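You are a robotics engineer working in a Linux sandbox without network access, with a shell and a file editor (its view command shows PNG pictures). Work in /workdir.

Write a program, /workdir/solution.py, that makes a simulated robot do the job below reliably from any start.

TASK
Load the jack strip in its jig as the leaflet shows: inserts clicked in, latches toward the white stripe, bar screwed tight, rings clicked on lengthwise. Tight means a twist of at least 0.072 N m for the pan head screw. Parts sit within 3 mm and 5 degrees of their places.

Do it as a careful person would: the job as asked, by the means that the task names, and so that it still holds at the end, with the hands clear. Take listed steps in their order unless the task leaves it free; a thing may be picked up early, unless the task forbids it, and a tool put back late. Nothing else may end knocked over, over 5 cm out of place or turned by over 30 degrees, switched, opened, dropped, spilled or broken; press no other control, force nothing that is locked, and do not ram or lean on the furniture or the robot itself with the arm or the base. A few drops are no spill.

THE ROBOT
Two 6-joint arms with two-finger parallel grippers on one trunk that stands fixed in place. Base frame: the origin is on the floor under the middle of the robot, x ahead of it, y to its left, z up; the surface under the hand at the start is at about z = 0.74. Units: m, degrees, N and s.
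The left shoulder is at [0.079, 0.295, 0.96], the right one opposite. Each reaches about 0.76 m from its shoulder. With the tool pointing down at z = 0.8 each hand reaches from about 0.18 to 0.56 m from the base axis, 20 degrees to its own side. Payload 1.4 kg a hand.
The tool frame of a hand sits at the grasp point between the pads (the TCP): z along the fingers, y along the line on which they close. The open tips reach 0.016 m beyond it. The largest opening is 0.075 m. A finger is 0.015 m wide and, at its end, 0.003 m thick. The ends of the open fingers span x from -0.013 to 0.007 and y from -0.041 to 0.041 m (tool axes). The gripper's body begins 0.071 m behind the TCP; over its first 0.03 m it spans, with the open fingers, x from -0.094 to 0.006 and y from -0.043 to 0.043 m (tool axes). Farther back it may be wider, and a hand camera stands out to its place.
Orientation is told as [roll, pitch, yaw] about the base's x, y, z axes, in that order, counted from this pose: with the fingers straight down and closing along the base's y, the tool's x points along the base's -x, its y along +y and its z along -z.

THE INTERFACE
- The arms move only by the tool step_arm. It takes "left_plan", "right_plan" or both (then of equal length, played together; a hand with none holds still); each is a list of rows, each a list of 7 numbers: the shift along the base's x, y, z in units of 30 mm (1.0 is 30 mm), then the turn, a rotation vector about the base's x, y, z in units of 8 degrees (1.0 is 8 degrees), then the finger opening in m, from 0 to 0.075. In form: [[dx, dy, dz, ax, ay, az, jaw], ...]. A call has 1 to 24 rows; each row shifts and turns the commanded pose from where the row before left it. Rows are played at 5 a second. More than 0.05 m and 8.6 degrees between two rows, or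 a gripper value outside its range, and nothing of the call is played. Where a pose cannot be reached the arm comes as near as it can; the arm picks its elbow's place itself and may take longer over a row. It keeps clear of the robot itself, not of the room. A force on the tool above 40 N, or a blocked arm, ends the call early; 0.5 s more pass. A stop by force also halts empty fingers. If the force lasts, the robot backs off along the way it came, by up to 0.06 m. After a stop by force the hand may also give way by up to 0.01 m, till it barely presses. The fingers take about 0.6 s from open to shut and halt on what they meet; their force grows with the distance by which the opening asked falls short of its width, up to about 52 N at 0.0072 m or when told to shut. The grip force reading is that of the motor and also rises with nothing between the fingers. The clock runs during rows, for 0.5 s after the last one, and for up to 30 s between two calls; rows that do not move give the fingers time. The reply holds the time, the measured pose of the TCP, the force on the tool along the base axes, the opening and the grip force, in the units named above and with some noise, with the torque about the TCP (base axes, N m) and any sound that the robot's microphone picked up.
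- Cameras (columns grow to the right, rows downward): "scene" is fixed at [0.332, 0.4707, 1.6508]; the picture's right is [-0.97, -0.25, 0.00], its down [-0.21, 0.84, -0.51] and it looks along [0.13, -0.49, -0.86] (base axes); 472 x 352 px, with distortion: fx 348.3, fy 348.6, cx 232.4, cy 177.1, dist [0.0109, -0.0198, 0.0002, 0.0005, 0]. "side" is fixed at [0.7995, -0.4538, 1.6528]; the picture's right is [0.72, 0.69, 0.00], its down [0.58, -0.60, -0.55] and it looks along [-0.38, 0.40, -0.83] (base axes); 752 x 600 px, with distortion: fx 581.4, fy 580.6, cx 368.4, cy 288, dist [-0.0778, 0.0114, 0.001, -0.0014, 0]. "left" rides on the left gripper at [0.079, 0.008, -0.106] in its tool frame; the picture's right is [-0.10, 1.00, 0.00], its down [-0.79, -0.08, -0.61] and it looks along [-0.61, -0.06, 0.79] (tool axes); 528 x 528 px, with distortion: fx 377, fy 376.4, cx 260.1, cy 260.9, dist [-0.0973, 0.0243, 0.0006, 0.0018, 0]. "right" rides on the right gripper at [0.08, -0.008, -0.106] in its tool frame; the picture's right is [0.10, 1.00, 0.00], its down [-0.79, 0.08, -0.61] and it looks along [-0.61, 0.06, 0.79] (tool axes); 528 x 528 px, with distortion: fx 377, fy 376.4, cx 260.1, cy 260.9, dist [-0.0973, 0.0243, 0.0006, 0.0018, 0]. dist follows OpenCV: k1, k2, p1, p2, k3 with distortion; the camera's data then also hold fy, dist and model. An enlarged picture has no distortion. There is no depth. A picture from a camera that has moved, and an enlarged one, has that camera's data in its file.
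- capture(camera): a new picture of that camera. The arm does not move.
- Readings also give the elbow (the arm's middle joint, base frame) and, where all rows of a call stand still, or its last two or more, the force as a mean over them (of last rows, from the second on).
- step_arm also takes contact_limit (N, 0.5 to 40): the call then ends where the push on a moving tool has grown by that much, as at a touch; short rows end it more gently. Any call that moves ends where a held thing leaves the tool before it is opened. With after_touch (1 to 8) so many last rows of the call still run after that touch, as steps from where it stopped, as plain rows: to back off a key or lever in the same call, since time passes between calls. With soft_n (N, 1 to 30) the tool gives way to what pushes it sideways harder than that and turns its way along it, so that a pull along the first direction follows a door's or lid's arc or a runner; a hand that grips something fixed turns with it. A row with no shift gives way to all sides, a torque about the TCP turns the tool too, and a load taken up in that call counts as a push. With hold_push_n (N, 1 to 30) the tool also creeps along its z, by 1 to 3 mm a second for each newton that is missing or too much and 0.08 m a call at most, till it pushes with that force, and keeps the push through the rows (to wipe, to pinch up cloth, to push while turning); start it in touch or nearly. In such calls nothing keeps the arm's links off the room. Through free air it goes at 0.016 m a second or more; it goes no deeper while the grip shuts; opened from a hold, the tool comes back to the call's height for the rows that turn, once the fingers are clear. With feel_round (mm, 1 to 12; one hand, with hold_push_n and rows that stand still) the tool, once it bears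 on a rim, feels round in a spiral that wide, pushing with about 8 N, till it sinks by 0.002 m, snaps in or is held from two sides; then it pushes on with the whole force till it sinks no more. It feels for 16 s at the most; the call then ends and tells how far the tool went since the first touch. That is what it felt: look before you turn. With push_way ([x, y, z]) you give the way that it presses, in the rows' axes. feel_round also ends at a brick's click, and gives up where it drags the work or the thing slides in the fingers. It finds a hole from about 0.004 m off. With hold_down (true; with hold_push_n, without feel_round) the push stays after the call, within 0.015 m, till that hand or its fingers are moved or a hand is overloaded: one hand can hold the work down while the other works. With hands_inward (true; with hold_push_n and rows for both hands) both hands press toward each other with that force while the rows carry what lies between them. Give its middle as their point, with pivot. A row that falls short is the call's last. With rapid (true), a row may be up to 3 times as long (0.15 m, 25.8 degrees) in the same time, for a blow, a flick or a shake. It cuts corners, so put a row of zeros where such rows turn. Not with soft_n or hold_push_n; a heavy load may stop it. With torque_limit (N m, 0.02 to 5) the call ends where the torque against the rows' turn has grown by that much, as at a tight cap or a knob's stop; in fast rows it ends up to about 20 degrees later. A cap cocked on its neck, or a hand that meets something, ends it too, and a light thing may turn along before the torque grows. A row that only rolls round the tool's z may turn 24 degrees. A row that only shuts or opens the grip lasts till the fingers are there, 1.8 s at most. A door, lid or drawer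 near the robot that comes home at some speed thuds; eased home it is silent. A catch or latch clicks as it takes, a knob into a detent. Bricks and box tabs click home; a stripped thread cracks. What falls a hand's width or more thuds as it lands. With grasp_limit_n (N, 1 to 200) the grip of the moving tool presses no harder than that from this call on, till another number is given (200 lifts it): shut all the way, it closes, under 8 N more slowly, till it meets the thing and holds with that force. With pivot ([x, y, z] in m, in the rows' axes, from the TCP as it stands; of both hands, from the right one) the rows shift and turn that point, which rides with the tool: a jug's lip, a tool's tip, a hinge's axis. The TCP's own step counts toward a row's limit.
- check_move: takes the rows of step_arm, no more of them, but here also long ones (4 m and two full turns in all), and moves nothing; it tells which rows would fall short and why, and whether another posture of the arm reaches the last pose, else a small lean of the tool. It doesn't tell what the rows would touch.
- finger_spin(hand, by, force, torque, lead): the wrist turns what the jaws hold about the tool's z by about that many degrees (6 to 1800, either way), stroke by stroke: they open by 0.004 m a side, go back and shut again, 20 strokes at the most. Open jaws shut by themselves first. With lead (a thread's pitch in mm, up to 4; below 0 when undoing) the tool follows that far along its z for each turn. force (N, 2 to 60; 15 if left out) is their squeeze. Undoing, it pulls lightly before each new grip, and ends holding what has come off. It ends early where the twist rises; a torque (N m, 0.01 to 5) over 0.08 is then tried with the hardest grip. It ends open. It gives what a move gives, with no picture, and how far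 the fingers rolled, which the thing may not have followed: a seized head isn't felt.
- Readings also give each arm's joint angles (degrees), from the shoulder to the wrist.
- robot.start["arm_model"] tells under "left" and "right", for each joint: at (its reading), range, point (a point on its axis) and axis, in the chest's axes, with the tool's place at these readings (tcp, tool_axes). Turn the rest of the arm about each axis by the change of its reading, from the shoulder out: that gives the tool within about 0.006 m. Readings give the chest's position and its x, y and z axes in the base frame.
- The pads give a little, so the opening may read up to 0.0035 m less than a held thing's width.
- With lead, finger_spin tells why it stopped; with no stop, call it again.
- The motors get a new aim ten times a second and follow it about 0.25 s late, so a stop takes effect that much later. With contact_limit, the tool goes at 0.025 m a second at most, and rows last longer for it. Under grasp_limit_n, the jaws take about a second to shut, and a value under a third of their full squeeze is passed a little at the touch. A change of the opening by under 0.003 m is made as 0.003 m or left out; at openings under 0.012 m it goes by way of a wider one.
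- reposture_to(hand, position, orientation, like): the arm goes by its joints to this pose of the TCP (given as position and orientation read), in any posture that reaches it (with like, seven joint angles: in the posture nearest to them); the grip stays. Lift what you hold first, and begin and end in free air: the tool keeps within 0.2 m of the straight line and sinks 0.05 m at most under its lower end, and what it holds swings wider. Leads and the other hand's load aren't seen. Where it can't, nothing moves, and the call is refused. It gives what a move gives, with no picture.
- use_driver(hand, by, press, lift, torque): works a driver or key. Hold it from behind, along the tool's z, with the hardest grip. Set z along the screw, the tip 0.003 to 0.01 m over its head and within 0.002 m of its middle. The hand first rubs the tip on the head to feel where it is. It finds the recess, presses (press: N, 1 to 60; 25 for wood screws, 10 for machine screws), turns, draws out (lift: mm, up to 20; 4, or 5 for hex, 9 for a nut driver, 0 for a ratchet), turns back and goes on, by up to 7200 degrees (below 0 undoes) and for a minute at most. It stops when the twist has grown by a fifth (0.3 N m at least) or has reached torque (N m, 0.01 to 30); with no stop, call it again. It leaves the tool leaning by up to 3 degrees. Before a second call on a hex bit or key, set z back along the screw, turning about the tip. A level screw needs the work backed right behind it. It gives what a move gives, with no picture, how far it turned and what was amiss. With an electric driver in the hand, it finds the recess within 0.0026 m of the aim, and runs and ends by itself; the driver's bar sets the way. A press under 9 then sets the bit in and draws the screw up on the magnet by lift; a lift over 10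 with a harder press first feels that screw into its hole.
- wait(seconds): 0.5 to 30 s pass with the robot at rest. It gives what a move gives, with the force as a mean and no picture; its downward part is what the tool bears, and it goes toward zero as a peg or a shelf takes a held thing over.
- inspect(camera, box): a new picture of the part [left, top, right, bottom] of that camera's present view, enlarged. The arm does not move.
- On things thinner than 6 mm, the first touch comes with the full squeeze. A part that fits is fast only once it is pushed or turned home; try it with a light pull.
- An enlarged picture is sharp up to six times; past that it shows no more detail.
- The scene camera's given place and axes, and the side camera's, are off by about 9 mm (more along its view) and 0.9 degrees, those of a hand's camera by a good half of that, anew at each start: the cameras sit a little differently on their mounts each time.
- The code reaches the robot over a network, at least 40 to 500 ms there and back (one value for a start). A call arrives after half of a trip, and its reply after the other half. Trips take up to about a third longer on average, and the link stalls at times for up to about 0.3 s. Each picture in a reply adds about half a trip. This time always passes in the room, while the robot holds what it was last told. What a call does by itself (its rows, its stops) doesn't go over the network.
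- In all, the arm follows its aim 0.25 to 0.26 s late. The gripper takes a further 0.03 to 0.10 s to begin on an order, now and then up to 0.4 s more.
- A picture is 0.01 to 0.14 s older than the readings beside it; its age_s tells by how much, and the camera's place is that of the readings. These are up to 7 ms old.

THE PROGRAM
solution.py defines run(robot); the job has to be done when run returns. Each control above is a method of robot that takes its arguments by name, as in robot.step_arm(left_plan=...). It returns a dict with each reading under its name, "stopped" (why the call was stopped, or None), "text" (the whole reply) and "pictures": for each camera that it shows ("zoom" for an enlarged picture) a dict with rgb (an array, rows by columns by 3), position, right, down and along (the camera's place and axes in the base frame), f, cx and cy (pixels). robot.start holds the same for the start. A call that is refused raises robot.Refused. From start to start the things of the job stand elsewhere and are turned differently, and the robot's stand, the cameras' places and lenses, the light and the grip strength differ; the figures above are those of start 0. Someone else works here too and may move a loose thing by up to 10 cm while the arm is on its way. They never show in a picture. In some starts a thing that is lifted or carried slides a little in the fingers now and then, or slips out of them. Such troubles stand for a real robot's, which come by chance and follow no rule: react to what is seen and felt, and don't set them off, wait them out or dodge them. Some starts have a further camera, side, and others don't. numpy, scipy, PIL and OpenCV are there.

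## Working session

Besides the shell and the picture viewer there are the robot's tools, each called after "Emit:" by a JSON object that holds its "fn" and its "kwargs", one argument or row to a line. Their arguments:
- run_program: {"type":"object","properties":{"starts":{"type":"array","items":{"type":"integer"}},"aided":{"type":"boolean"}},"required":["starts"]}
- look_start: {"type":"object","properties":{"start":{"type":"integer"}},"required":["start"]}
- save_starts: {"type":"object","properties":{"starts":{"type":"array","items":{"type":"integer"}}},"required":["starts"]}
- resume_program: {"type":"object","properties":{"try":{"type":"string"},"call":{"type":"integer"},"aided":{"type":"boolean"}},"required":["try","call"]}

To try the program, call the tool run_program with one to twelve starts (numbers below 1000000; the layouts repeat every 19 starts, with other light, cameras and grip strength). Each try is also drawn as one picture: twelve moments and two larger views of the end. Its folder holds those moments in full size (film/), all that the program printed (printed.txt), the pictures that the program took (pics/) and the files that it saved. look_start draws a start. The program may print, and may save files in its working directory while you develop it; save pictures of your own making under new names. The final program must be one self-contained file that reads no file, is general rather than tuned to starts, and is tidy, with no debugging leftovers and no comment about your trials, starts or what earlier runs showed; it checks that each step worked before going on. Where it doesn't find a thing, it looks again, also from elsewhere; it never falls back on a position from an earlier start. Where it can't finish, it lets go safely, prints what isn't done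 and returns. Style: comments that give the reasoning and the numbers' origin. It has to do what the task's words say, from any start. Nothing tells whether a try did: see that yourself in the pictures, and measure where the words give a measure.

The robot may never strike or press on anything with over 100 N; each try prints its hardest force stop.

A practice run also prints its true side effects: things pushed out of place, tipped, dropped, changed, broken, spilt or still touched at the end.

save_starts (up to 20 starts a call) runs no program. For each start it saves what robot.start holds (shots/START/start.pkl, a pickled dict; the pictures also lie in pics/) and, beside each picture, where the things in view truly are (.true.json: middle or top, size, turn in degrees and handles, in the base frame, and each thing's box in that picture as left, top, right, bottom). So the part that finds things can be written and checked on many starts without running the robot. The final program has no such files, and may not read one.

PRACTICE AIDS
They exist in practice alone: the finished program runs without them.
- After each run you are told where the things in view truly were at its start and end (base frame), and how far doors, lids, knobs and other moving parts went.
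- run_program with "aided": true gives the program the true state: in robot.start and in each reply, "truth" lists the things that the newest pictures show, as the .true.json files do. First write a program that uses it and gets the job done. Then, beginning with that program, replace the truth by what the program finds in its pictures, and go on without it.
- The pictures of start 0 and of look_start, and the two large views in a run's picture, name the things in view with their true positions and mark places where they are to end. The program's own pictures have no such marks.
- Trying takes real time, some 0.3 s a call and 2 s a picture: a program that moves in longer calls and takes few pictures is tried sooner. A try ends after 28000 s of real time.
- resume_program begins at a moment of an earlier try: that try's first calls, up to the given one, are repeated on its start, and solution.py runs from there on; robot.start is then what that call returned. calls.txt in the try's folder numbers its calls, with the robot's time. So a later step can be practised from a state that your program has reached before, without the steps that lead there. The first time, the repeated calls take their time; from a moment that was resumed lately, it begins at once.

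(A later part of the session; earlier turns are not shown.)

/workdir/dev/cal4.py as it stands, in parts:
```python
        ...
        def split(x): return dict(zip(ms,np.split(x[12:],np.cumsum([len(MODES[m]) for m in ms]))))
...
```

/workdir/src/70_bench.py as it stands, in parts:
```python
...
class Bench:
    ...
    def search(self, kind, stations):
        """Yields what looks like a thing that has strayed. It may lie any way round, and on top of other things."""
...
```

```bash
cd /workdir && ls runs | tr '\n' ' '; echo; ls runs/028_start59 runs/031_start59 | head -30; cat src/30_parts.py | sed -n 1,180p
```

```text
002_start0 003_start0 004_start1 004_start2 004_start3 005_start5 006_start19 006_start20 006_start21 006_start22 006_start23 006_start24 007_start25 007_start26 008_start25 008_start27 008_start28 009_start25 009_start27 010_start25 010_start27 011_start25 011_start27 012_start25 012_start27 013_start25 013_start27 013_start29 013_start30 014_start25 014_start27 014_start29 015_start25 015_start27 015_start30 016_start25 016_start27 017_start25 017_start27 018_start31 018_start32 018_start33 018_start34 019_start35 019_start36 019_start37 019_start38 019_start39 019_start40 019_start41 019_start42 019_start43 019_start44 019_start45 019_start46 020_start35 020_start37 020_start39 020_start40 020_start42 020_start44 021_start47 021_start48 021_start49 021_start50 021_start51 021_start52 021_start53 021_start54 021_start55 021_start56 021_start57 021_start58 022_start48 022_start50 022_start56 022_start58 023_start48 023_start50 023_start56 023_start58 024_start48 024_start56 024_start58 025_start50 025_start56 025_start58 026_start50 026_start56 026_start58 027_start50 027_start56 027_start58 028_start59 028_start60 028_start61 028_start62 028_start63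 028_start64 028_start65 028_start66 028_start67 028_start68 028_start69 028_start70 029_start59 029_start63 029_start65 030_start71 030_start72 030_start73 030_start74 030_start75 030_start76 030_start77 030_start78 030_start79 030_start80 030_start81 030_start82 031_start59 031_start65 031_start67 031_start72 031_start75 031_start76 
runs/028_start59:
calls.txt
dev.pkl
film.png
ground.png
log.txt
printed.txt
solution.py

runs/031_start59:
calls.txt
dev.pkl
film
film.png
ground.png
log.txt
pics
printed.txt
solution.py
# ---------------------------------------------------------------------------
# The parts. All sizes were measured by fitting these shapes to close-up
# pictures; the ports' pitch sets the scale.
# ---------------------------------------------------------------------------

# The leaflet: the colour for each of the ports 1 to 10, and the order in which they go in.
LOADING = ("blue", "yellow", "white", "blue", "green", "red", "blue", "white", "yellow", "green")
INSERT_ORDER = ("blue", "red", "yellow", "green", "white")

COUNTS = {"bar": 1, "screw": 2, "ring": 2, **{colour: LOADING.count(colour) for colour in LOADING}}
HOLDERS = {"ring holder": ("ring", 5.3), "screw holder": ("screw", 5.5)}   # what stands in it, and how deep

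PITCH = 19.5
PORTS = [(4.5 - port) * PITCH for port in range(10)]
POST = 112.0            # from the strip's middle to each screw
POCKET_FLOOR = 35.3     # the bar rests this high above the plate
NEST = 7.2              # the strip lies loose in its jig, this deep
NOSE = 7.4              # an insert enters its port this deep
INSERT_TOPS = {"blue": 29.35, "yellow": 29.35, "red": 29.35, "green": 31.5, "white": 19.45}
BAR_HEIGHT, BAR_TAB = 10.8, 3.0
RING_HOLE = 50.0        # from the bar's middle to each ring
SCREW_HEAD, SCREW_SHANK = 4.1, 9.85
RECESS = 2.87           # the radius of the recess in a screw's head
HEAD_MIDDLE = (SCREW_SHANK + 2) * MM * Z
THREAD = 34.0           # a screw's tip meets the thread this high above the plate
RING_PEG = 7.0
FINGERTIP = 12.8        # beyond the tool's origin, as pictures show it
PAD = 16.0              # the pads touch this far beyond it, as the robot's description says
WIDE_OPEN = 0.075

# The port numbers as pen strokes, in tenths of a millimetre to the right and upward.
DIGITS = {
    "1": "-17,20 1,29 0,-27 | -17,-27 17,-27",
    "2": "-18,20 -9,28 6,28 14,19 11,6 -15,-17 -21,-27 16,-28",
    "3": "-18,20 -6,29 11,26 15,10 -3,0 16,-10 13,-26 -7,-30 -19,-19",
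    "4": "9,-29 10,29 3,28 -24,-14 20,-15",
    "5": "13,28 -16,28 -18,2 3,7 16,-2 13,-23 -5,-29 -20,-19",
    "6": "13,23 2,29 -13,24 -20,0 -13,-25 1,-30 14,-23 15,-2 2,5 -16,-2",
    "7": "-20,29 17,28 -2,-5 -9,-29",
    "8": "-6,-1 -19,17 -9,29 10,28 16,15 6,5 -19,-7 -15,-27 8,-30 18,-15 5,4",
    "9": "-17,-22 -5,-30 11,-24 18,1 11,25 -4,29 -18,21 -16,-3 7,-6 12,10",
    "0": "-2,29 -14,23 -17,-2 -13,-24 1,-30 13,-22 16,0 13,22 3,29",
}


def port_numbers():
    """Without its numbers the strip looks the same when shifted by one port."""
    corner, step = np.array([-22.0, -100.0]), 0.05
    mask = np.zeros((220, 4000), np.uint8)
    for port, y in enumerate(PORTS):
        number = str(port + 1)
        for place, digit in enumerate(number):
            middle = np.array([-16.75, y - 5.0 * (place - (len(number) - 1) / 2)])
            for stroke in DIGITS[digit].split("|"):
                right, up = np.array([point.split(",") for point in stroke.split()], float).T / 10
                cells = (np.c_[up, -right] + middle - corner) / step
                cv2.polylines(mask, [cells[:, ::-1].round().astype(np.int32)], False, 1, int(1.2 / step))
    return Lettering(mask, corner, step)


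def make_jig():
    """Origin: that of the plate, when it lies in the nest that six blocks form."""
    pieces = [Piece(block((-42.65, 42.65), (-150, 150), (-28, -8), 2.5), "wood")]
    for s in (-1, 1):
        blocks = [((-35, 35), (127.4, 145)), ((-35, -22.5), (102, 127.4)), ((22.5, 35), (102, 127.4))]
        pieces += [Piece(block(xs, np.multiply(ys, s), (-10, NEST - 8), 1.2), "wood") for xs, ys in blocks]
        pieces.append(Piece(block((-12, 12), (s * 150, s * 172), (-28, -24)), "unknown"))   # its bracket
    return Shape(pieces)


def make_plate():
    """The bare strip. Origin: top middle of the plate; x toward the stripe, y toward port 1."""
    lead, half_x, half_y, cut = 0.9, 8.17, 7.41, 3.14   # a port, its chamfer and its two keyed corners
    wall = ((lead, 0), (0, -lead), (0, -8))
    pieces = [port_numbers(), Piece(block((14.95, 20.7), (-100.15, 100.15), (-1, 0.05)), "white")]
    for above, below in zip([None] + PORTS, PORTS + [None]):
        rib = [(101.8, 0), (101.8, -8)] if above is None else [(above - half_y - out, z) for out, z in wall]
        rib += [(-101.8, 0), (-101.8, -8)] if below is None else [(below + half_y + out, z) for out, z in wall]
        pieces.append(Piece([(x, y, z) for x in (-12, 12) for y, z in rib], "black"))
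    for s in (-1, 1):
        rail = [(22, 0), (22, -8)] + [(half_x + out, z) for out, z in wall]
        pieces.append(Piece([(s * x, y, z) for y in (-101.8, 101.8) for x, z in rail], "black"))
        for y in PORTS:
            key = [(u - half_x, y + s * (half_y - v), z) for out, z in wall
                   for far in [cut + 1.5 - 1.414 * out] for u, v in ((-1.5, -1.5), (far, -1.5), (-1.5, far))]
            pieces.append(Piece(key, "black"))
        floor, top = POCKET_FLOOR, POCKET_FLOOR + 4
        end = [block((-22, 22), (101.8, 127), (-8, -2)),
               block((-11.75, 11.75), (POST - 7.9, POST + 7.9), (-8, 30.4), 1),
               block((-12, 12), (POST - 8, POST + 11.4), (29.4, floor)),
               [(x, POST + y, z) for x in (-12, 12)
                for y, z in ((11.4, floor), (11.4, top), (9.4, top), (7.9, top - 1.5), (7.9, floor))]]
        end += [[(t * x, POST + y, z) for y in (-8, 7.9)
                 for x, z in ((12, floor), (12, top), (9.85, top), (8.35, top - 1.5), (8.35, floor))] for t in (-1, 1)]
        pieces += [Piece(np.multiply(points, (1, s, 1)), "black") for points in end]
    return Shape(pieces)


def make_insert(colour):
    """Origin: middle of the nose's underside; x toward the latch."""
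    top = INSERT_TOPS[colour]
    nose = [(x, s * y) for x, y in ((8.05, 7.25), (-5.05, 7.25), (-8.05, 4.25)) for s in (-1, 1)]
    latch = [(x, y, z) for y in (-4.5, 4.5) for x, z in ((9.5, 8.4), (10.8, 8.4), (11.85, 18), (9.5, 18))]
    pieces = [Piece(block((-10.5, 10.5), (-8.2, 8.2), (NOSE, top), 1), colour),
              Piece(prism(nose, (0, NOSE + 1)), colour), Piece(latch, colour)]
    if colour == "white":       # coax coupler: nut, barrel and core
        pieces += [Piece(lathe([(6.5, top - 1), (6.5, 21.6), (5.7, 22.4)], 6, phase=0.5), "brass"),
                   Piece(lathe([(4.7, top), (4.7, 32.15), (3.5, 33.35)], 10, phase=0.5), "brass"),
                   Piece(lathe([(3.06, top), (3.06, 33.55)], 10, phase=0.5), "white")]
    for s in (-1, 1):
        if colour == "green":   # fibre coupler: two dust caps
            pieces.append(Piece(block((-4.06, 4.06), (s * 0.7, s * 6.3), (top - 1, 32.6), 0.4), "white"))
        elif colour != "white":  # jack: two rows of teeth
            pieces += [Piece(block((x - 1.55, x + 1.55), (s * 2.9, s * 7.9), (top - 1.3, 30.6), 0.45), "white")
                       for x in np.arange(-2, 3) * 4.2]
            pieces.append(Piece(block((-8.4, 8.4), (s * 3.1, s * 7.6), (top - 1, 29.5)), "black"))
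    return Shape(pieces)


def make_bar():
    """Origin: middle of the underside; y along the bar."""
    square = [(1.414 * half, z) for half, z in ((3.2, 0), (3.2, BAR_HEIGHT - 1), (4.2, BAR_HEIGHT))]
    round_hole = [(3.0, 0), (3.0, BAR_TAB - 0.7), (3.7, BAR_TAB)]
    pieces = []
    for s in (-1, 1):
        pieces += pierced((-8, 8), (s * 100, s * 119.5), (0, s * POST), round_hole, "steel", 12)
        pieces += pierced((-8, 8), (0, s * 100), (0, s * RING_HOLE), square, "steel", 4, 0.5)
        pieces.append(Piece(lathe(square[:2], 4, (0, s * RING_HOLE), 0.5), "hole"))   # its walls look dark
    return Shape(pieces)


def make_ring():
    """Origin: tip of the peg; x along the ring."""
    boxes = [((-15, 15), (-6, 6), (0, 4.1)), ((-3.1, 3.1), (-3.1, 3.1), (-RING_PEG, 2))]
    for s in (-1, 1):
        boxes += [((s * 15, s * 11.05), (-6, 6), (4.1, 22.25)), ((s * 15, s * 1.55), (-6, 6), (22.25, 26.2))]
    return Shape([Piece(block(*box, 0.93) + RING_PEG * Z, "orange") for box in boxes])


def make_screw():
    """Origin: the tip."""
    neck, top = SCREW_SHANK, SCREW_SHANK + SCREW_HEAD
    return Shape([Piece(lathe([(4.56, neck), (4.56, top - 1.1), (3.65, top)], 20), "shiny"),
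                  Piece(lathe([(RECESS, neck + 1), (RECESS, top + 0.01)], 20), "recess"),
                  Piece(lathe([(2.5, 1), (2.5, neck + 1)]), "shiny"),
                  Piece(lathe([(1.75, 0), (2.1, 1)]), "shiny")])


def make_holder(half_width, thickness, height, foot):
    """A wooden block on a foot with two brackets. Origin: middle of its top; y along it."""
    return Shape([Piece(block((-half_width, half_width), (-50.2, 50.2), (-thickness, 0), 0.3), "wood"),
                  Piece(block((-foot, foot), (-72, 72), (-height, 5.5 - height)), "unknown")])


def finger_pieces(opening, paint):
    """In the tool's frame. The side toward the camera is straight, the back slopes at 45 degrees."""
    def section(up, thick, back_thick, inset=0.0):
        inner, z = opening / MM / 2 - 0.76 + 0.066 * up, FINGERTIP - up
        front, back = 7.0 - 0.033 * up - inset, -5.1 - 1.0 * up
        return [(front, inner, z), (front, inner + thick - 0.7, z), (front - 0.7, inner + thick, z),
                (back, inner, z), (back, inner + back_thick, z)]

    knee = section(24.1, 6.7, 5)
    halves = section(0, 3.1, 3.1, 0.5) + section(0.5, 3.6, 3.6) + knee, knee + section(66, 22.6, 10)
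    return [Piece(np.multiply(half, (1, s, 1)), paint) for half in halves for s in (-1, 1)]


def make_hand(opening):
    """What the hand hides from its own camera."""
    body = Piece(block((-94, 6), (-90, 90), (-101, -50)), "unknown")
    return Shape(finger_pieces(opening, "unknown") + [body])


SHAPES = {colour: make_insert(colour) for colour in INSERT_TOPS}
SHAPES.update({"jig": make_jig(), "plate": make_plate(), "bar": make_bar(), "ring": make_ring(), "screw": make_screw(),
               "ring holder": make_holder(18.4, 9, 10, 14), "screw holder": make_holder(17, 11, 15.5, 17),
               "fingers": Shape(finger_pieces(WIDE_OPEN, "black"))})
SHAPES["strip"] = Shape(SHAPES["plate"].pieces + SHAPES["jig"].pieces)
```

```bash
cd /workdir/dev && cat > pk.py <<'E'
import sys,re,glob
for d in sorted(sum((glob.glob('/workdir/runs/'+a) for a in sys.argv[1:]),[])):
    try: L=open(d+'/log.txt').read().splitlines()
    except Exception: continue
    i=0
    while i<len(L):
        if 'take screw' in L[i]:
            take=re.sub(r' +',' ',L[i].split('take screw')[1])
            j=i+1; lag=None; head=None; tr=''; held=''; leave=''; gr=''; n=0;g=False
            while j<len(L) and 'take screw' not in L[j] and 'STEP' not in L[j]:
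                l=re.sub(r' +',' ',L[j])
                if ' mv ' in l and not g: lag=re.search(r'lag \[(.*?)\]',l).group(1).split()[:3]; n+=1
                if 'fit head' in l: head=re.findall(r'\[(.*?)\]',l)[1:]
                if 'at grip' in l: g=True
                if 'gripped' in l: gr=re.findall(r'\[(.*?)\]',l)[0].split()[:3]
                if 'TRUE pan' in l and g and not held: tr+=l.split()[-1]+' '
                if 'fit held' in l and not held: held=re.findall(r'\[(.*?)\]',l)[1].split()[3:5]
                if 'leaving' in l: leave=l.split('leaving')[1].replace('np.float64','')[:9]; break
                j+=1
            print(d[-11:],L[i].split()[1],take[:40],'n',n,'lag',*(lag or []),'|hd',head and [x.split() for x in head][0],'|gr',*gr,'|TRUE',tr,'|held',*held,leave)
        i+=1
E
python3 pk.py '031*' '029*' '028*' '027*' '021*' | sed "s/'//g" | cut -c1-200
```

```text
021_start47 c496  2.68 left 9.00 [ -0. 5. 119.] n 14 lag -0.1 -0.6 1.4 |hd [4.9, -1.63, 11.77] |gr 0.75 0.37 -0.09 |TRUE 1 1  |held 0.95 -0.68  [(0.9957
021_start47 c800  12.27 left 9.00 [ -0. -35. -31.] n 4 lag -0.2 0.5 1.5 |hd [3.12, -0.32, 12.19] |gr 0.96 0.61 -0.61 |TRUE 6 5 5  |held 3.41 -0.15  [(13.831
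021_start48 c477  3.14 left 9.00 [ -0. 10. 120.] n 8 lag 1.4 -0.2 2.9 |hd [3.4, -0.06, 12.08] |gr 1.92 -0.19 0.98 |TRUE 6 6  |held -4.92 0.16  [(5.5616
021_start48 c787  11.19 left 9.00 [ -0. -35. -30.] n 9 lag -0.4 0.5 0.4 |hd [3.7, -0.3, 11.2] |gr 1.51 0.11 0.77 |TRUE 4 4  |held 2.4 1.26  [(9.7000
021_start49 c607  3.13 left 9.00 [ -0. 10. 120.] n 11 lag 3.1 0.4 3.7 |hd [3.55, 1.85, 12.53] |gr -0.08 -0.74 0.38 |TRUE 10 9  |held -4.69 -7.54  [(10.465
021_start49 c946  15.00 left 9.00 [ -0. -34. -1.] n 3 lag -1. -0.5 1.2 |hd [2.82, 0.07, 11.54] |gr 0.53 0.77 -0.22 |TRUE 10 10 9  |held 8. 0.76  [(20.813
021_start50 c532  1.23 left 9.00 [ 0. 5. -105.] n 17 lag 1. -0.3 1.1 |hd [4.12, 1.19, 11.12] |gr -1.19 0.43 -0.31 |TRUE 14 14  |held -14.01 0.53  [(21.902
021_start50 c872  10.34 left 9.00 [ 0. -35. -31.] n 5 lag 0.3 0.4 0.6 |hd [3.33, 0.21, 12.18] |gr 1.63 0.59 1.14 |TRUE 7 7  |held 3.64 0.52  [(13.324
021_start51 c585  1.04 left 9.00 [ -0. -0. 120.] n 12 lag -0.8 0.2 -0. |hd [2.76, 0.04, 10.32] |gr -0.76 -0.84 -0.57 |TRUE 1 1 1  |held -1.03 -1.1  [(1.0902
021_start51 c873  9.40 left 9.00 [ -0. -35. -60.] n 4 lag -0.7 -1.1 1.7 |hd [1.75, 0.17, 12.15] |gr 0.66 0.02 0.41 |TRUE 7 7 7  |held 5.21 -0.26  [(15.228
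021_start52 c566  1.17 left 9.00 [ -0. 5. 119.] n 10 lag 0.6 1.7 1.1 |hd [4.25, 1.84, 11.7] |gr 0.35 0.46 0.5 |TRUE 13 13  |held -12.46 -3.2  [(24.520
021_start52 c643  1.60 left 9.00 [ 0. 5. 120.] n 10 lag 1.7 0. 1.6 |hd [3.11, 1.72, 11.59] |gr 0.56 0.19 -0.16 |TRUE 12 13  |held -11.46 -2.13  [(17.702
021_start52 c911  47.56 left 9.00 [ -0. -1. -18.] n 10 lag -1.2 -2.1 7.6 |hd None |gr -1.63 -4.03 1.36 |TRUE 75 75  |held -1.14 -3.07  [(inf), 
021_start52 c932  25.89 right 9.00 [ -0. -34. 90.] n 12 lag -8.2 -3.3 6.5 |hd None |gr 4.76 6.22 4.63 |TRUE 81 79  |held -1.21 -3.21  [(4.9476
021_start53 c473  3.36 left 9.00 [ -0. 10. 119.] n 15 lag -5.5 -2.6 4.4 |hd [4.23, -2.49, 12.37] |gr 2.99 0.32 0.49 |TRUE 3 3  |held -2.39 -0.19  [(2.8508
021_start53 c830  10.61 left 9.00 [ -0. -35. -15.] n 11 lag 1.8 0.2 0.7 |hd [3.98, -0.88, 11.51] |gr 0.49 -0.36 -0.27 |TRUE 2 2  |held 3.43 0.24  [(7.9147
021_start54 c516  1.60 left 9.00 [ 0. 5. -105.] n 23 lag 4.8 1.4 3.2 |hd [3.61, -1.93, 11.33] |gr -0.54 -0.78 -0.05 |TRUE 2 2  |held -2.33 -0.7  [(2.4915
021_start54 c875  11.30 left 9.00 [ 0. -34. -61.] n 9 lag 0.8 0.7 -0.1 |hd [3.3, 0.31, 10.98] |gr 0.39 0.05 -0.02 |TRUE 0 1  |held 0.12 -0.1  [(5.9258
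021_start55 c556  1.15 left 9.00 [ -0. 5. 120.] n 6 lag -0.8 0.6 0.8 |hd [5.28, 0.29, 12.97] |gr -0.07 0.22 0.71 |TRUE 0  |held -0.07 -0.57  [(0.1379
021_start55 c851  11.41 left 9.00 [ -0. -35. 75.] n 6 lag 1. -0.9 1. |hd [4.15, -0.24, 10.87] |gr 0.28 1.01 -0.09 |TRUE 1 1  |held 2.41 -0.16  [(7.1483
021_start57 c574  1.63 left 9.00 [ -0. 5. 120.] n 14 lag 1.3 0.5 1. |hd [5.48, 1.28, 11.38] |gr 0.81 -0.84 -0.1 |TRUE 7 6  |held -5.17 1.78  [(5.4520
021_start57 c895  11.15 left 9.00 [ -0. -35. -15.] n 13 lag 2.1 0.6 0.5 |hd [3.19, -0.13, 11.28] |gr 0.51 -0.05 0.02 |TRUE 1 1  |held 2.11 0.21  [(7.4321
021_start58 c554  5.26 left 9.00 [ -0. 25. 119.] n 23 lag 4.3 -0.5 4.4 |hd [-0.59, 1.07, 12.3] |gr 0.73 1.46 0.24 |TRUE 6 5  |held -2.84 1.52  [(4.6867
021_start58 c963  4.17 left 9.00 [ -0. 10. 120.] n 10 lag -0.1 -1.4 1.9 |hd [3.75, -0.77, 12.18] |gr 1.32 0.03 0.32 |TRUE 6 6  |held -4.09 -3.9  [(6.6954
021_start58 c1792  inf left 9.00 [-156. 9. -36.] n 0 lag |hd None |gr |TRUE  |held 
021_start58 c1863  inf left 9.00 [-159. 20. -33.] n 0 lag |hd None |gr |TRUE  |held 
021_start58 c1945  inf left 9.00 [170. -30. 117.] n 0 lag |hd None |gr |TRUE  |held 
021_start58 c2016  inf left 9.00 [169. -28. 122.] n 6 lag 2. -1.1 -1.7 |hd None |gr |TRUE  |held 
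027_start50 c525  1.12 left 9.00 [ -0. 5. 118.] n 10 lag -1.8 -0.4 0.5 |hd [3.89, -0.96, 11.12] |gr -0.17 -1.78 -0.59 |TRUE 13 13  |held 11.74 3.91  [(28.928
027_start50 c895  10.59 left 9.00 [ 0. -36. -45.] n 16 lag 3.1 1.9 3.1 |hd [2.53, 0.04, 11.49] |gr 0.56 0.2 0.04 |TRUE 0 0  |held -0.34 0.36  [(6.3939
027_start56 c409  2.85 left 9.00 [ 0. 10. -105.] n 11 lag -1. 1.3 3.9 |hd [0.61, 1.43, 11.76] |gr 1.75 0.53 0.99 |TRUE 3 4 4  |held 3.17 -0.08  [(4.9871
027_start56 c933  12.02 left 9.00 [ -0. -35. -60.] n 16 lag 2.7 -2.1 3.7 |hd [2.49, 0.83, 11.5] |gr 0.41 0.85 -0.05 |TRUE 1 1  |held 1.87 0.17  [(7.9611
027_start58 c453  4.88 left 9.00 [ -0. 20. 120.] n 18 lag -0.7 -3.1 2.9 |hd [-1.43, -0.84, 11.84] |gr 2.08 -0.41 0.5 |TRUE 7 7  |held -3.24 -4.1  [(9.1858
027_start58 c963  17.87 left 9.00 [ -0. -35. -30.] n 3 lag -0.7 1.3 1.1 |hd [2.27, -0.17, 12.18] |gr 0.14 0.16 0.49 |TRUE 1 1  |held -0.06 0.35  [(11.040
028_start59 c684  1.02 left 9.00 [ 0. 0. -105.] n 18 lag 1.7 -0.2 1. |hd [-5.34, -0.05, 12.03] |gr 0.54 0.2 0.98 |TRUE  |held -0.77 -0.44  [(0.8072
028_start59 c1049  8.93 left 9.00 [ 0. -30. -61.] n 19 lag 6.2 -0.7 4.6 |hd [2.05, -0.96, 11.28] |gr -0.64 -0.64 0.3 |TRUE  |held -2.09 0.53  [(15.013
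028_start59 c4049  inf left 9.00 [ 101. -0. -148.] n 0 lag |hd None |gr |TRUE  |held 
028_start59 c4115  inf left 9.00 [ 101. -0. -148.] n 0 lag |hd None |gr |TRUE  |held 
028_start59 c4166  inf left 9.00 [ 101. 0. -149.] n 0 lag |hd None |gr |TRUE  |held 
028_start59 c4233  inf left 9.00 [ 101. -0. -149.] n 0 lag |hd None |gr |TRUE  |held 
028_start59 c4288  42.54 right 9.00 [ 4. -29. -26.] n 7 lag 0.9 0.5 -1.3 |hd None |gr |TRUE  |held 
028_start60 c572  1.74 left 9.00 [ 0. 5. -105.] n 14 lag 1.1 -0.8 1.7 |hd [4.63, -0.07, 11.45] |gr 0.16 -0.97 0.44 |TRUE  |held 0.43 -0.28  [(0.5847
028_start60 c977  9.91 left 9.00 [ 0. -35. -60.] n 13 lag 2.6 -2.1 2.2 |hd [3.2, -0.56, 10.42] |gr -0.59 -0.12 -0.03 |TRUE  |held -3.24 0.82  [(16.518
028_start61 c568  4.25 left 9.00 [ -0. -20. -0.] n 13 lag -0.1 -0.6 3.1 |hd [2.01, -0.77, 11.06] |gr 0.73 0.23 0.53 |TRUE  |held 2.76 -0.01  [(6.4601
028_start61 c1039  13.30 left 9.00 [ 0. -35. 30.] n 9 lag -1.5 -0.6 1.9 |hd [2.93, -0.24, 11.46] |gr 0.66 0.57 0.4 |TRUE  |held 0.32 0.04  [(8.6537
028_start62 c514  2.03 left 9.00 [ -0. 5. 120.] n 19 lag 0.5 0.4 0.5 |hd [2.38, -1.84, 10.79] |gr 0.55 0.34 0.18 |TRUE  |held 0.7 -1.87  [(0.8546
028_start62 c954  10.95 left 9.00 [ 0. -36. -45.] n 6 lag -0.1 0.1 0.9 |hd [3.09, -0.25, 10.95] |gr 1. 0.52 -0.1 |TRUE  |held -0.39 0.58  [(8.4076
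028_start63 c565  1.16 left 9.00 [ -0. 0. 120.] n 9 lag -1.2 0. -1.2 |hd [2.54, -0.12, 11.72] |gr 0.42 -0.58 -0.32 |TRUE  |held 0.93 -0.69  [(0.9712
028_start63 c903  8.88 left 9.00 [ 0. -35. 15.] n 8 lag 0.5 1.8 1.3 |hd [3.2, -0.19, 11.13] |gr 1.2 -0.56 0.07 |TRUE  |held -1.7 -0.41  [(9.2591
028_start64 c543  4.25 left 9.00 [ -0. -20. -0.] n 15 lag 0.9 0.4 1.3 |hd [2.55, -0.6, 11.03] |gr 1.23 -0.27 0.31 |TRUE  |held -0.07 -0.2  [(2.6560
028_start64 c985  10.45 left 9.00 [ -0. -36. 15.] n 11 lag 0.4 1.1 1.2 |hd [3.4, -1., 11.12] |gr 0.71 0.43 0.04 |TRUE  |held 4.1 0.05  [(13.612
028_start65 c553  1.58 left 9.00 [ 0. 5. -105.] n 15 lag 0.4 1.6 2.8 |hd [2.16, -0.81, 11.49] |gr 0.99 0.14 -0. |TRUE  |held 14.13 -5.46  [(38.117
028_start65 c752  1.66 left 9.00 [ 0. 5. -106.] n 13 lag 2.4 1. 1.9 |hd [2.95, -1.39, 11.49] |gr -0.92 2.01 0.22 |TRUE  |held -0.62 -0.28  [(0.9721
028_start65 c1243  9.17 left 9.00 [ 0. 44. -153.] n 3 lag -0.9 -1.1 0.9 |hd None |gr |TRUE  |held 
028_start65 c1341  inf left 9.00 [101. 0. 3.] n 0 lag |hd None |gr |TRUE  |held 
028_start65 c1397  inf left 9.00 [-149. 11. 66.] n 0 lag |hd None |gr |TRUE  |held 
028_start65 c1481  inf left 9.00 [166. -12. -66.] n 0 lag |hd None |gr |TRUE  |held 
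028_start65 c1582  inf left 9.00 [170. -1. 164.] n 0 lag |hd None |gr |TRUE  |held 
028_start65 c1634  inf left 9.00 [-168. 36. 28.] n 0 lag |hd None |gr |TRUE  |held 
028_start65 c1720  39.20 left 9.00 [ 0. -6. -72.] n 3 lag 0.6 0. 1.7 |hd None |gr 0.75 0.34 0.75 |TRUE  |held -1.86 -3.12  [(inf), 
028_start65 c1735  26.41 right 9.00 [ 0. -34. 90.] n 11 lag -3.5 -2.7 6.8 |hd None |gr 4.58 9.53 2.18 |TRUE  |held 1.15 4.29  [(6.3664
028_start66 c572  2.64 left 9.00 [ -0. 5. 119.] n 9 lag 0.2 0.4 1.8 |hd [4.59, 0.09, 11.94] |gr 0.44 -0.15 0.57 |TRUE  |held -0.14 -0.61  [(0.2777
028_start66 c965  9.22 left 9.00 [ -0. -35. 14.] n 21 lag 0.9 0.9 1.5 |hd [2.71, -2.26, 11.53] |gr |TRUE  |held 
028_start66 c1030  9.21 left 9.00 [ -0. -35. -0.] n 11 lag -0.9 -1.3 1.8 |hd [2.47, -0.42, 11.76] |gr 0.55 0.77 0.06 |TRUE  |held 14.04 -0.55  [(39.021
028_start67 c559  2.66 left 9.00 [ -0. 10. 120.] n 17 lag -3.8 -5.1 5.4 |hd [2.21, -1.79, 11.95] |gr 3.63 0.28 1.18 |TRUE  |held -12.86 -7.78  [(21.920
028_start67 c917  10.97 left 9.00 [ -0. -35. 60.] n 7 lag -1.1 -1.8 2.3 |hd [2.79, -0.65, 11.89] |gr 0.29 0.54 0.11 |TRUE  |held 0.26 0.15  [(6.1297
028_start68 c561  2.95 left 9.00 [ -0. 10. 119.] n 10 lag 2.8 0.4 2.4 |hd [3.98, 2.13, 12.66] |gr -0.38 -0.04 0.5 |TRUE  |held -8.94 -1.18  [(14.147
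028_start68 c980  11.13 left 9.00 [ -0. -34. -1.] n 4 lag -0.9 -1.4 2. |hd [2.47, -0.08, 11.48] |gr 0.35 0.37 0.42 |TRUE  |held 1.97 0.45  [(13.135
028_start69 c498  1.18 left 9.00 [ -0. 5. 119.] n 16 lag -1.4 0.3 0.3 |hd [5.39, -1.61, 11.3] |gr 0.57 -0.84 -0.19 |TRUE  |held 6.18 -0.36  [(6.6163
028_start69 c855  10.98 left 9.00 [ 0. -35. 45.] n 22 lag 0.9 0.9 1. |hd [3.32, -1.15, 11.82] |gr 0.35 -0.23 0.3 |TRUE  |held 0.72 0.34  [(6.8455
028_start70 c498  1.09 left 9.00 [ -0. 0. 120.] n 14 lag 0.5 0.5 0.6 |hd [2.78, 0.15, 12.13] |gr -0.15 -0.54 -0.14 |TRUE  |held 0.5 -0.82  [(0.5213
028_start70 c872  12.76 left 9.00 [ -0. -34. -16.] n 12 lag -4.9 -1.8 0.2 |hd [2.24, 0.49, 11.86] |gr 1.6 -0.03 0.38 |TRUE  |held 2.58 1.7  [(9.2553
029_start59 c118  1.19 left 9.00 [ 0. 0. -106.] n 18 lag 1. -0.6 -1. |hd [-3.97, 0.5, 10.35] |gr -0.37 0.01 0.51 |TRUE  |held -3.5 -0.62  [(3.6879
029_start59 c197  9.84 left 9.00 [ 0. -35. -15.] n 15 lag 3.5 0.6 3.6 |hd [3.14, -1., 11.06] |gr -0.01 -0.88 0.55 |TRUE  |held 4.79 1.79  [(14.909
029_start59 c361  14.86 right 9.00 [ -2. -15. 41.] n 4 lag -0.6 -0.6 0.8 |hd [-4.59, -0.06, 11.88] |gr -1.12 1.55 0.53 |TRUE  |held 0.59 3.54  [(2.9859
029_start59 c465  26.68 right 9.00 [ -0. -34. 39.] n 7 lag -3.9 -3.3 5.4 |hd None |gr 4.27 4.2 4.39 |TRUE  |held 3.15 2.42  [(4.8816
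029_start63 c121  1.20 left 9.00 [ -0. 0. 119.] n 26 lag 0. 0.8 -1. |hd [1.96, -1.01, 12.34] |gr 0.16 -0.53 -0.22 |TRUE  |held 0.15 -1.2  [(0.1508
029_start63 c182  10.77 left 9.00 [ -0. -36. -60.] n 9 lag 0.7 -1.4 2.2 |hd [3.13, -0.6, 10.96] |gr 0.81 -0.3 0.67 |TRUE  |held 5.45 2.53  [(13.582
029_start63 c337  15.49 right 9.00 [ 8. -23. -38.] n 13 lag -3.2 -0.6 8.8 |hd [4.19, -6.23, 14.71] |gr 5.34 3.86 1.93 |TRUE  |held 
029_start63 c425  2.70 right 9.00 [ 2. -12. 57.] n 6 lag -0.7 -1.6 -1.1 |hd [3.81, -0.4, 10.29] |gr -0.06 0.46 1.27 |TRUE  |held 
029_start63 c519  inf left 9.00 [101. -0. 174.] n 0 lag |hd None |gr |TRUE  |held 
029_start63 c601  66.83 right 9.00 [ -0. -46. 27.] n 4 lag -1.5 -0.3 1. |hd None |gr |TRUE  |held 
029_start63 c699  inf left 9.00 [-102. 7. 159.] n 0 lag |hd None |gr |TRUE  |held 
029_start63 c783  inf left 9.00 [-58. -60. -35.] n 0 lag |hd None |gr |TRUE  |held 
029_start63 c877  inf left 9.00 [177. -4. -70.] n 0 lag |hd None |gr |TRUE  |held 
029_start63 c1007  inf left 9.00 [-174. -11. 49.] n 5 lag -0.2 2. 1.3 |hd None |gr |TRUE  |held 
029_start65 c127  1.50 left 9.00 [ 0. 5. -105.] n 15 lag 0.9 0. 1.4 |hd [2.39, -0.39, 11.11] |gr -0.14 0.36 0.16 |TRUE  |held 5.91 -0.22  [(6.4230
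029_start65 c257  23.50 left 9.00 [ 2. -12. 85.] n 5 lag 0.5 -0.2 0.9 |hd [2.14, -0.41, 12.76] |gr 0.53 -0.43 -0.15 |TRUE  |held 1.03 1.01  [(16.107
029_start65 c327  1.60 left 9.00 [ 0. 5. -106.] n 15 lag 2.8 0.9 2.4 |hd [3.74, -1.5, 11.6] |gr -0.76 -0.04 0.16 |TRUE  |held 4.01 -0.07  [(6.9642
029_start65 c381  39.96 left 9.00 [ 0. -9. -59.] n 5 lag -0.7 -1.1 0.8 |hd None |gr 0.42 -0.55 0.87 |TRUE  |held 1.8 3.03  [(inf), 
029_start65 c398  27.90 right 9.00 [ 0. -39. -30.] n 8 lag -0.3 0.3 4.6 |hd None |gr 1.17 0.53 1.76 |TRUE  |held -2.18 4.95  [(3.6475
031_start59 c134  1.19 left 9.00 [ 0. 0. -106.] n 13 lag -0. 0.7 0.1 |hd [-5.13, 0.54, 11.42] |gr -0.45 -1.41 -0.43 |TRUE 7 7  |held -6.35 1.13  [(7.4947
031_start59 c233  9.66 left 9.00 [ 0. -35. 0.] n 7 lag -0.4 -0.6 1.3 |hd [2.77, -0.11, 11.31] |gr 0.27 0.26 0.98 |TRUE 5 5  |held 3.22 0.54  [(12.670
031_start65 c128  1.53 left 9.00 [ 0. 5. -105.] n 14 lag 0.8 1.1 1.3 |hd [0.77, -1.3, 11.48] |gr -0.75 0.74 -0.15 |TRUE 8 8 8  |held 4.93 -6.39  [(7.8114
031_start65 c192  10.45 left 9.00 [ -0. -35. 74.] n 7 lag 1.3 -1.2 0.6 |hd [2.19, 0.31, 12.75] |gr 1.16 -0.27 0.15 |TRUE 1 1 1  |held -0.05 -0.25  [(6.9502
031_start67 c179  2.81 left 9.00 [ -0. 10. 120.] n 19 lag 2.3 -3.9 5.8 |hd [1.92, -1.09, 11.73] |gr 1.4 0.88 0.51 |TRUE 4 5  |held -4.13 -0.86  [(4.5448
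031_start67 c257  11.35 left 9.00 [ 0. -35. -45.] n 5 lag -1.1 0.9 0.2 |hd [2.65, -0.3, 11.97] |gr 0.62 -0.41 0.63 |TRUE 3 3 3  |held -3.27 0.65  [(10.759
031_start72 c122  3.88 left 9.00 [ -0. 10. 119.] n 11 lag 1.8 0.2 3.5 |hd [3.59, 1.74, 12.39] |gr -0.21 -1.5 0.6 |TRUE 3 4  |held -2.78 -1.  [(4.8301
031_start72 c200  11.10 left 9.00 [ -0. -35. 60.] n 5 lag 1.2 0.1 0.4 |hd [4.12, 0.12, 10.76] |gr -0.45 1.5 1.07 |TRUE 2 2  |held 1.04 -1.52  [(8.0219
031_start75 c133  3.25 left 9.00 [ 0. 10. -105.] n 18 lag 0.8 3.8 5. |hd [1.57, -1.08, 11.67] |gr 1.26 -0.53 0.24 |TRUE 19 20  |held 19.11 1.22  [(inf)]
031_start75 c239  3.72 left 9.00 [ 0. -20. -15.] n 6 lag -1.4 -1.7 3.2 |hd [2.39, 0.34, 11.01] |gr 0.29 -0.34 0.44 |TRUE 8 8  |held 6.92 1.14  [(13.519
031_start75 c328  47.39 right 9.00 [ -1. 18. 141.] n 4 lag -1.1 0.6 1. |hd None |gr |TRUE  |held 
031_start75 c368  27.68 right 9.00 [ -0. -39. -22.] n 7 lag -0.3 -2.5 3. |hd None |gr 2.52 2.59 2.37 |TRUE 76 76  |held 2.71 1.1  [(3.5476
031_start76 c121  1.94 left 9.00 [ -0. 5. 120.] n 21 lag -2.2 -2.1 2. |hd [4.18, 0.62, 11.35] |gr 0.42 -0.26 -0.08 |TRUE 10 10 10  |held -9.98 -2.26  [(13.866
031_start76 c212  10.74 left 9.00 [ -0. -35. 74.] n 6 lag -0. -0.1 1.3 |hd [3.91, 0.01, 11.15] |gr 0.17 1.46 0.19 |TRUE 4 4 4  |held -0.85 -0.19  [(9.6969
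```

```bash
cd /workdir/dev && cat > rl.py <<'E'
import sys,re,glob
for d in sorted(sum((glob.glob('/workdir/runs/'+a) for a in sys.argv[1:]),[])):
    try: L=[re.sub(r' +',' ',l) for l in open(d+'/log.txt').read().splitlines()]
    except Exception: continue
    step=''
    for i,l in enumerate(L):
        if 'STEP' in l: step=l.split('STEP')[1]
        if 'leaving' in l and 'screw' in step:
            leave=re.findall(r'[\d.]+|inf',l.split('leaving')[1].replace('np.float64',''))[0][:5]
            k=i
            while 'take screw' not in L[k]: k-=1
            take=re.findall(r'\[(.*?)\]',L[k])[0].split()[1:]
            side=L[k].split()[5]
            held=[re.findall(r'\[(.*?)\]',x)[1].split()[3:5] for x in L[k:i] if 'fit held' in x][-1:]
            j=i+1; overs=[]; out=''; misses=0; at=''
            while j<len(L) and 'STEP' not in L[j] and 'leaving' not in L[j]:
                x=L[j]
                if ' over [' in x: overs.append(','.join('%.1f'%float(v) for v in re.findall(r'\[(.*?)\]',x)[0].split()[:3]))
                if 'fit held' in x: at=','.join('%.1f'%float(v) for v in re.findall(r'\[(.*?)\]',x)[2].split())
                if ' miss [' in x and not overs: misses+=1
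                if 'HOP' in x: overs.append('H')
                if 'TROUBLE' in x: out=x.split('TROUBLE')[1]; break
                if 'NECK' in x: out='NECK '+x.split()[-1]; break
                if 'toppled' in x: out='TOPPLED'; break
                j+=1
            print(d[-11:].replace('_start',''),l.split()[1],step[5:10],side[0],*take,'held',*(held or [[]])[0],'cost',leave,'tip',at,'n',misses,'|',*(overs if len(overs)<4 else [overs[0],'..%d..'%len(overs),overs[-1]]),'|',out)
E
python3 rl.py '031*' '029*' '028*' '027*' '021*' | sed "s/'//g" | cut -c1-200
```

```text
02147 c518 left  l 5. 119. held 0.95 -0.68 cost 0.995 tip 4.1,-0.1,23.2 n 5 | 0.2,-0.1,0.5 | NECK 43.61
02147 c810 right l -35. -31. held 3.41 -0.15 cost 13.83 tip 9.4,-0.8,21.1 n 12 | 0.0,1.0,-0.3 | NECK 43.19
02148 c491 left  l 10. 120. held -4.92 0.16 cost 5.561 tip 1.5,0.4,22.9 n 4 | 0.1,-0.8,0.4 | NECK 43.85
02148 c804 right l -35. -30. held 2.4 1.26 cost 9.700 tip 11.5,-0.7,20.8 n 4 | -0.7,1.6,-0.2 | NECK 43.71
02149 c626 left  l 10. 120. held -4.69 -7.54 cost 10.46 tip 1.1,1.0,23.5 n 6 | 0.6,-0.1,4.0 | NECK 43.61
02149 c955 right l -34. -1. held 8. 0.76 cost 20.81 tip 10.3,-0.8,20.9 n 8 | -0.5,1.5,1.9 -0.9,1.2,-0.3 | NECK 43.56
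02150 c557 left  l 5. -105. held -14.01 0.53 cost 21.90 tip 2.9,2.6,22.5 n 4 | 0.0,-0.1,1.4 | NECK 43.64
02150 c883 right l -35. -31. held 3.64 0.52 cost 13.32 tip 10.2,-1.0,20.7 n 10 | -0.2,1.1,-0.4 | NECK 43.50
02151 c604 left  l -0. 120. held -1.03 -1.1 cost 1.090 tip 2.5,0.3,22.6 n 5 | -0.0,0.1,0.5 | NECK 43.85
02151 c883 right l -35. -60. held 5.21 -0.26 cost 15.22 tip 7.8,-0.9,22.2 n 5 | 0.1,-0.2,-1.0 | NECK 43.64
02152 c584 left  l 5. 119. held -12.46 -3.2 cost 24.52 tip 3.1,2.8,21.5 n 5 | 0.1,-0.4,3.4 |  it is not where it was let go
02152 c661 left  l 5. 120. held -11.46 -2.13 cost 17.70 tip 2.2,2.6,22.6 n 5 | -0.3,0.1,2.0 | NECK 43.51
02152 c925 right l -1. -18. held -1.14 -3.07 cost inf tip -10.6,0.1,24.2 n 0 | | 
02152 c948 right r -34. 90. held -1.21 -3.21 cost 4.947 tip -10.6,0.1,24.0 n 6 | 0.2,-0.3,-0.0 | NECK 43.85
02153 c496 left  l 10. 119. held -2.39 -0.19 cost 2.850 tip 1.9,0.3,23.3 n 4 | -0.4,-0.5,0.9 | NECK 43.85
02153 c849 right l -35. -15. held 3.43 0.24 cost 7.914 tip 10.4,-0.5,20.9 n 4 | -0.6,1.3,-0.3 | NECK 43.85
02154 c547 left  l 5. -105. held -2.33 -0.7 cost 2.491 tip 3.8,0.5,23.1 n 5 | -0.1,-0.3,0.2 | NECK 43.81
02154 c891 right l -34. -61. held 0.12 -0.1 cost 5.925 tip 9.8,0.2,21.3 n 9 | 0.1,0.9,1.9 | NECK 43.83
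02155 c568 left  l 5. 120. held -0.07 -0.57 cost 0.137 tip 3.5,0.2,25.0 n 5 | -0.1,-0.1,-0.5 | NECK 43.45
02155 c863 right l -35. 75. held 2.41 -0.16 cost 7.148 tip 11.5,0.1,19.8 n 8 | -0.2,1.6,-0.2 | NECK 43.32
02157 c596 left  l 5. 120. held -5.17 1.78 cost 5.452 tip 4.7,0.8,22.6 n 9 | 0.1,-0.4,1.3 | NECK 43.74
02157 c916 right l -35. -15. held 2.11 0.21 cost 7.432 tip 9.6,-0.2,21.5 n 8 | 0.1,0.8,3.1 | NECK 43.46
02158 c585 left  l 25. 119. held -2.84 1.52 cost 4.686 tip -4.8,0.5,22.6 n 5 | -0.1,-0.2,0.7 | NECK 43.78
02158 c981 left  l 10. 120. held -4.09 -3.9 cost 6.695 tip 1.8,0.6,22.8 n 13 | -2.8,-2.7,7.6 0.9,-1.8,10.7 |  it landed on something
02158 c1040 left  l 10. 120. held 1.07 -0.11 cost 3.818 tip 1.3,0.4,22.8 n 9 | -3.2,-2.4,9.4 |  it landed on something
02158 c1071 left  l 10. 120. held 1.35 -0.18 cost 13.13 tip 1.1,0.3,22.8 n 12 | -3.6,-0.6,6.6 -2.2,-0.0,6.7 0.5,-0.1,8.9 |  it landed on something
02158 c1151 left  l 10. 120. held 1.27 -0.15 cost 102.2 tip -0.4,1.0,19.6 n 13 | -2.9,-3.2,8.7 ..8.. -0.5,0.1,4.3 | NECK 43.85
02750 c543 left  l 5. 118. held 11.74 3.91 cost 28.92 tip 2.7,-2.3,22.0 n 5 | -0.0,1.2,2.0 | NECK 43.27
02750 c919 right l -36. -45. held -0.34 0.36 cost 6.393 tip 8.7,-0.1,22.2 n 13 | -0.3,1.6,-0.6 | NECK 43.85
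02756 c428 left  l 10. -105. held 3.17 -0.08 cost 4.987 tip -1.4,-0.1,23.1 n 7 | 0.1,-0.4,-0.0 | NECK 43.53
02756 c957 right l -35. -60. held 1.87 0.17 cost 7.961 tip 8.8,0.2,21.2 n 11 | -0.1,1.0,0.7 | NECK 43.58
02758 c479 left  l 20. 120. held -3.24 -4.1 cost 9.185 tip -5.5,1.0,22.1 n 6 | -0.2,-0.0,0.5 | NECK 43.45
02758 c972 right l -35. -30. held -0.06 0.35 cost 11.04 tip 9.7,-0.0,21.2 n 13 | -1.0,1.3,-0.0 | NECK 43.58
02859 c710 left  l 0. -105. held -0.77 -0.44 cost 0.807 tip -5.4,0.1,23.6 n 7 | -0.0,0.8,0.1 | NECK 43.68
02859 c1076 right l -30. -61. held -2.09 0.53 cost 15.01 tip 7.3,0.5,22.2 n 11 | -0.9,0.9,8.4 2.9,-1.8,0.8 | NECK 41.42
02860 c594 left  l 5. -105. held 0.43 -0.28 cost 0.584 tip 3.6,-0.1,23.6 n 6 | -0.2,-0.3,-0.0 | NECK 43.58
02860 c998 right l -35. -60. held -3.24 0.82 cost 16.51 tip 8.7,0.9,21.5 n 9 | -0.4,0.7,0.4 | NECK 43.49
02861 c589 left  l -20. -0. held 2.76 -0.01 cost 6.460 tip 6.3,-0.5,22.1 n 10 | 0.1,0.1,-0.2 | NECK 43.40
02861 c1056 right l -35. 30. held 0.32 0.04 cost 8.653 tip 10.5,-0.1,20.2 n 5 | -0.5,0.9,-0.9 | NECK 43.63
02862 c541 left  l 5. 120. held 0.7 -1.87 cost 0.854 tip 0.6,-0.4,22.6 n 4 | -0.1,-0.0,0.4 | NECK 43.85
02862 c967 right l -36. -45. held -0.39 0.58 cost 8.407 tip 9.7,-0.5,21.4 n 8 | -0.4,0.9,-0.5 | NECK 43.79
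02863 c580 left  l 0. 120. held 0.93 -0.69 cost 0.971 tip 3.0,-0.2,22.3 n 4 | 0.2,-0.7,0.5 | NECK 43.61
02863 c918 right l -35. 15. held -1.7 -0.41 cost 9.259 tip 9.9,0.4,20.8 n 9 | -0.3,0.7,-0.6 | NECK 43.65
02864 c566 left  l -20. -0. held -0.07 -0.2 cost 2.656 tip 7.8,-0.1,22.2 n 6 | 0.7,-0.2,2.1 | NECK 43.85
02864 c1004 right l -36. 15. held 4.1 0.05 cost 13.61 tip 10.6,-1.1,20.4 n 5 | 0.0,0.0,-1.0 | NECK 43.49
02865 c576 left  l 5. -105. held 14.13 -5.46 cost 38.11 tip 1.5,-2.5,21.4 n 10 | -0.1,-0.3,2.1 | NECK 40.52
02865 c773 left  l 5. -106. held -0.62 -0.28 cost 0.972 tip 2.3,0.2,22.7 n 5 | -3.4,-2.1,5.6 ..14.. -0.0,-1.3,5.5 |  it missed its hole
02865 c827 left  l 5. -106. held 0.21 -0.65 cost 0.795 tip 2.1,0.1,22.6 n 5 | 0.0,-1.1,8.1 ..5.. -2.1,-2.7,2.4 |  it missed its hole
02865 c871 left  l 5. -106. held 0.17 0.19 cost 0.556 tip 2.0,0.1,22.7 n 6 | -3.2,-1.7,5.3 ..12.. 0.3,1.4,4.2 | NECK 43.85
02865 c1727 right l -6. -72. held -1.86 -3.12 cost inf tip -8.7,-0.7,25.0 n 0 | | 
02865 c1750 right r -34. 90. held 1.15 4.29 cost 6.366 tip -8.4,0.3,25.8 n 7 | -0.2,-0.4,0.4 | NECK 43.77
02866 c587 left  l 5. 119. held -0.14 -0.61 cost 0.277 tip 3.4,0.3,23.2 n 7 | -0.0,-0.2,0.3 | NECK 43.60
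02866 c1049 right l -35. -0. held 14.04 -0.55 cost 39.02 tip 8.0,-2.7,19.2 n 7 | -0.5,0.0,2.7 | NECK 43.70
02867 c584 left  l 10. 120. held -12.86 -7.78 cost 21.92 tip -0.1,2.3,23.2 n 9 | -0.3,-0.9,2.4 | NECK 43.77
02867 c932 right l -35. 60. held 0.26 0.15 cost 6.129 tip 10.5,-0.0,20.6 n 7 | -0.3,1.2,1.6 | NECK 43.43
02868 c579 left  l 10. 119. held -8.94 -1.18 cost 14.14 tip 2.3,1.1,23.2 n 5 | 0.1,-0.3,1.6 | NECK 43.83
02868 c990 right l -34. -1. held 1.97 0.45 cost 13.13 tip 9.6,-0.6,20.5 n 7 | -0.4,0.6,-0.7 | NECK 43.85
02869 c522 left  l 5. 119. held 6.18 -0.36 cost 6.616 tip 3.6,-0.8,23.4 n 6 | 0.1,-0.2,1.4 | NECK 43.69
02869 c885 right l -35. 45. held 0.72 0.34 cost 6.845 tip 11.3,-0.1,20.5 n 8 | -0.1,1.0,-0.5 | NECK 43.52
02870 c519 left  l 0. 120. held 0.5 -0.82 cost 0.521 tip 3.0,-0.1,22.4 n 7 | 0.3,-0.2,1.2 | NECK 43.67
02870 c892 right l -34. -16. held 2.58 1.7 cost 9.255 tip 10.2,-0.4,21.7 n 10 | -0.4,-1.6,0.9 | NECK 43.80
02959 c144 left  l 0. -106. held -3.5 -0.62 cost 3.687 tip  n 0 | | 
02959 c220 right l -35. -15. held 4.79 1.79 cost 14.90 tip  n 0 | | 
02959 c372 right r -15. 41. held 0.59 3.54 cost 2.985 tip -8.6,-0.1,20.2 n 12 | -0.4,3.3,6.9 ..5.. 0.2,1.6,4.1 |  it missed its hole
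02959 c433 right r -15. 41. held 1.57 2.5 cost inf tip  n 0 | |  it has to be taken in another grip
02959 c476 right r -34. 39. held 3.15 2.42 cost 4.881 tip -10.5,-0.1,25.5 n 5 | -0.2,-0.1,0.2 | NECK 43.83
02963 c155 left  l 0. 119. held 0.15 -1.2 cost 0.150 tip  n 0 | | 
02963 c199 right l -36. -60. held 5.45 2.53 cost 13.58 tip  n 0 | | 
02965 c150 left  l 5. -105. held 5.91 -0.22 cost 6.423 tip  n 0 | | 
02965 c268 left  l -12. 85. held 1.03 1.01 cost 16.10 tip -3.1,0.5,20.9 n 4 | 0.7,-1.1,3.2 ..4.. 0.7,-1.0,3.2 | TOPPLED
02965 c350 left  l 5. -106. held 4.01 -0.07 cost 6.964 tip 3.7,-0.6,21.7 n 5 | -0.1,-0.5,1.9 ..4.. -0.1,-0.7,2.0 | NECK 43.57
02965 c390 right l -9. -59. held 1.8 3.03 cost inf tip -7.2,0.6,25.7 n 0 | | 
02965 c410 right r -39. -30. held -2.18 4.95 cost 3.647 tip  n 0 | | 
03159 c155 left  l 0. -106. held -6.35 1.13 cost 7.494 tip -4.3,0.7,22.2 n 13 | 1.3,3.8,4.9 ..5.. 0.3,0.7,0.9 | NECK 43.56
03159 c246 right l -35. 0. held 3.22 0.54 cost 12.67 tip 10.0,-1.0,20.9 n 12 | -0.0,0.8,-0.6 | NECK 43.83
03165 c150 left  l 5. -105. held 4.93 -6.39 cost 7.811 tip 0.9,-0.6,22.7 n 4 | -0.1,-0.6,1.7 -0.1,-0.6,1.7 -0.1,-0.7,1.5 | NECK 43.70
03165 c205 right l -35. 74. held -0.05 -0.25 cost 6.950 tip 8.8,0.2,22.8 n 11 | -0.4,0.7,0.6 | NECK 43.72
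03167 c206 left  l 10. 120. held -4.13 -0.86 cost 4.544 tip 0.5,0.6,23.3 n 7 | -0.9,0.5,2.7 0.2,0.7,0.3 | NECK 43.56
03167 c268 right l -35. -45. held -3.27 0.65 cost 10.75 tip 10.4,0.5,20.8 n 6 | 0.9,-1.1,4.4 H -0.6,1.7,-0.4 | NECK 43.65
03172 c141 left  l 10. 119. held -2.78 -1. cost 4.830 tip 1.6,0.6,22.7 n 9 | -0.1,0.0,2.4 -0.6,0.0,1.5 | NECK 43.68
03172 c211 right l -35. 60. held 1.04 -1.52 cost 8.021 tip 10.6,-0.2,20.0 n 5 | 3.0,-0.9,5.0 ..4.. -0.6,0.6,-0.5 | NECK 43.64
03175 c159 left  l 10. -105. held 19.11 1.22 cost inf tip  n 0 | |  it has to be taken in another grip
03175 c251 left  l -20. -15. held 6.92 1.14 cost 13.51 tip 5.8,-0.5,22.4 n 11 | -0.3,-0.1,0.3 | NECK 43.62
03175 c379 right r -39. -22. held 2.71 1.1 cost 3.547 tip -6.7,0.2,24.1 n 4 | 0.2,-0.3,0.1 | NECK 43.85
03176 c150 left  l 5. 120. held -9.98 -2.26 cost 13.86 tip 2.9,1.3,23.4 n 9 | -1.2,-0.2,3.1 0.2,-0.1,0.5 | NECK 43.51
03176 c224 right l -35. 74. held -0.85 -0.19 cost 9.696 tip 11.5,0.8,19.7 n 7 | -0.4,1.2,0.1 | NECK 43.66
```

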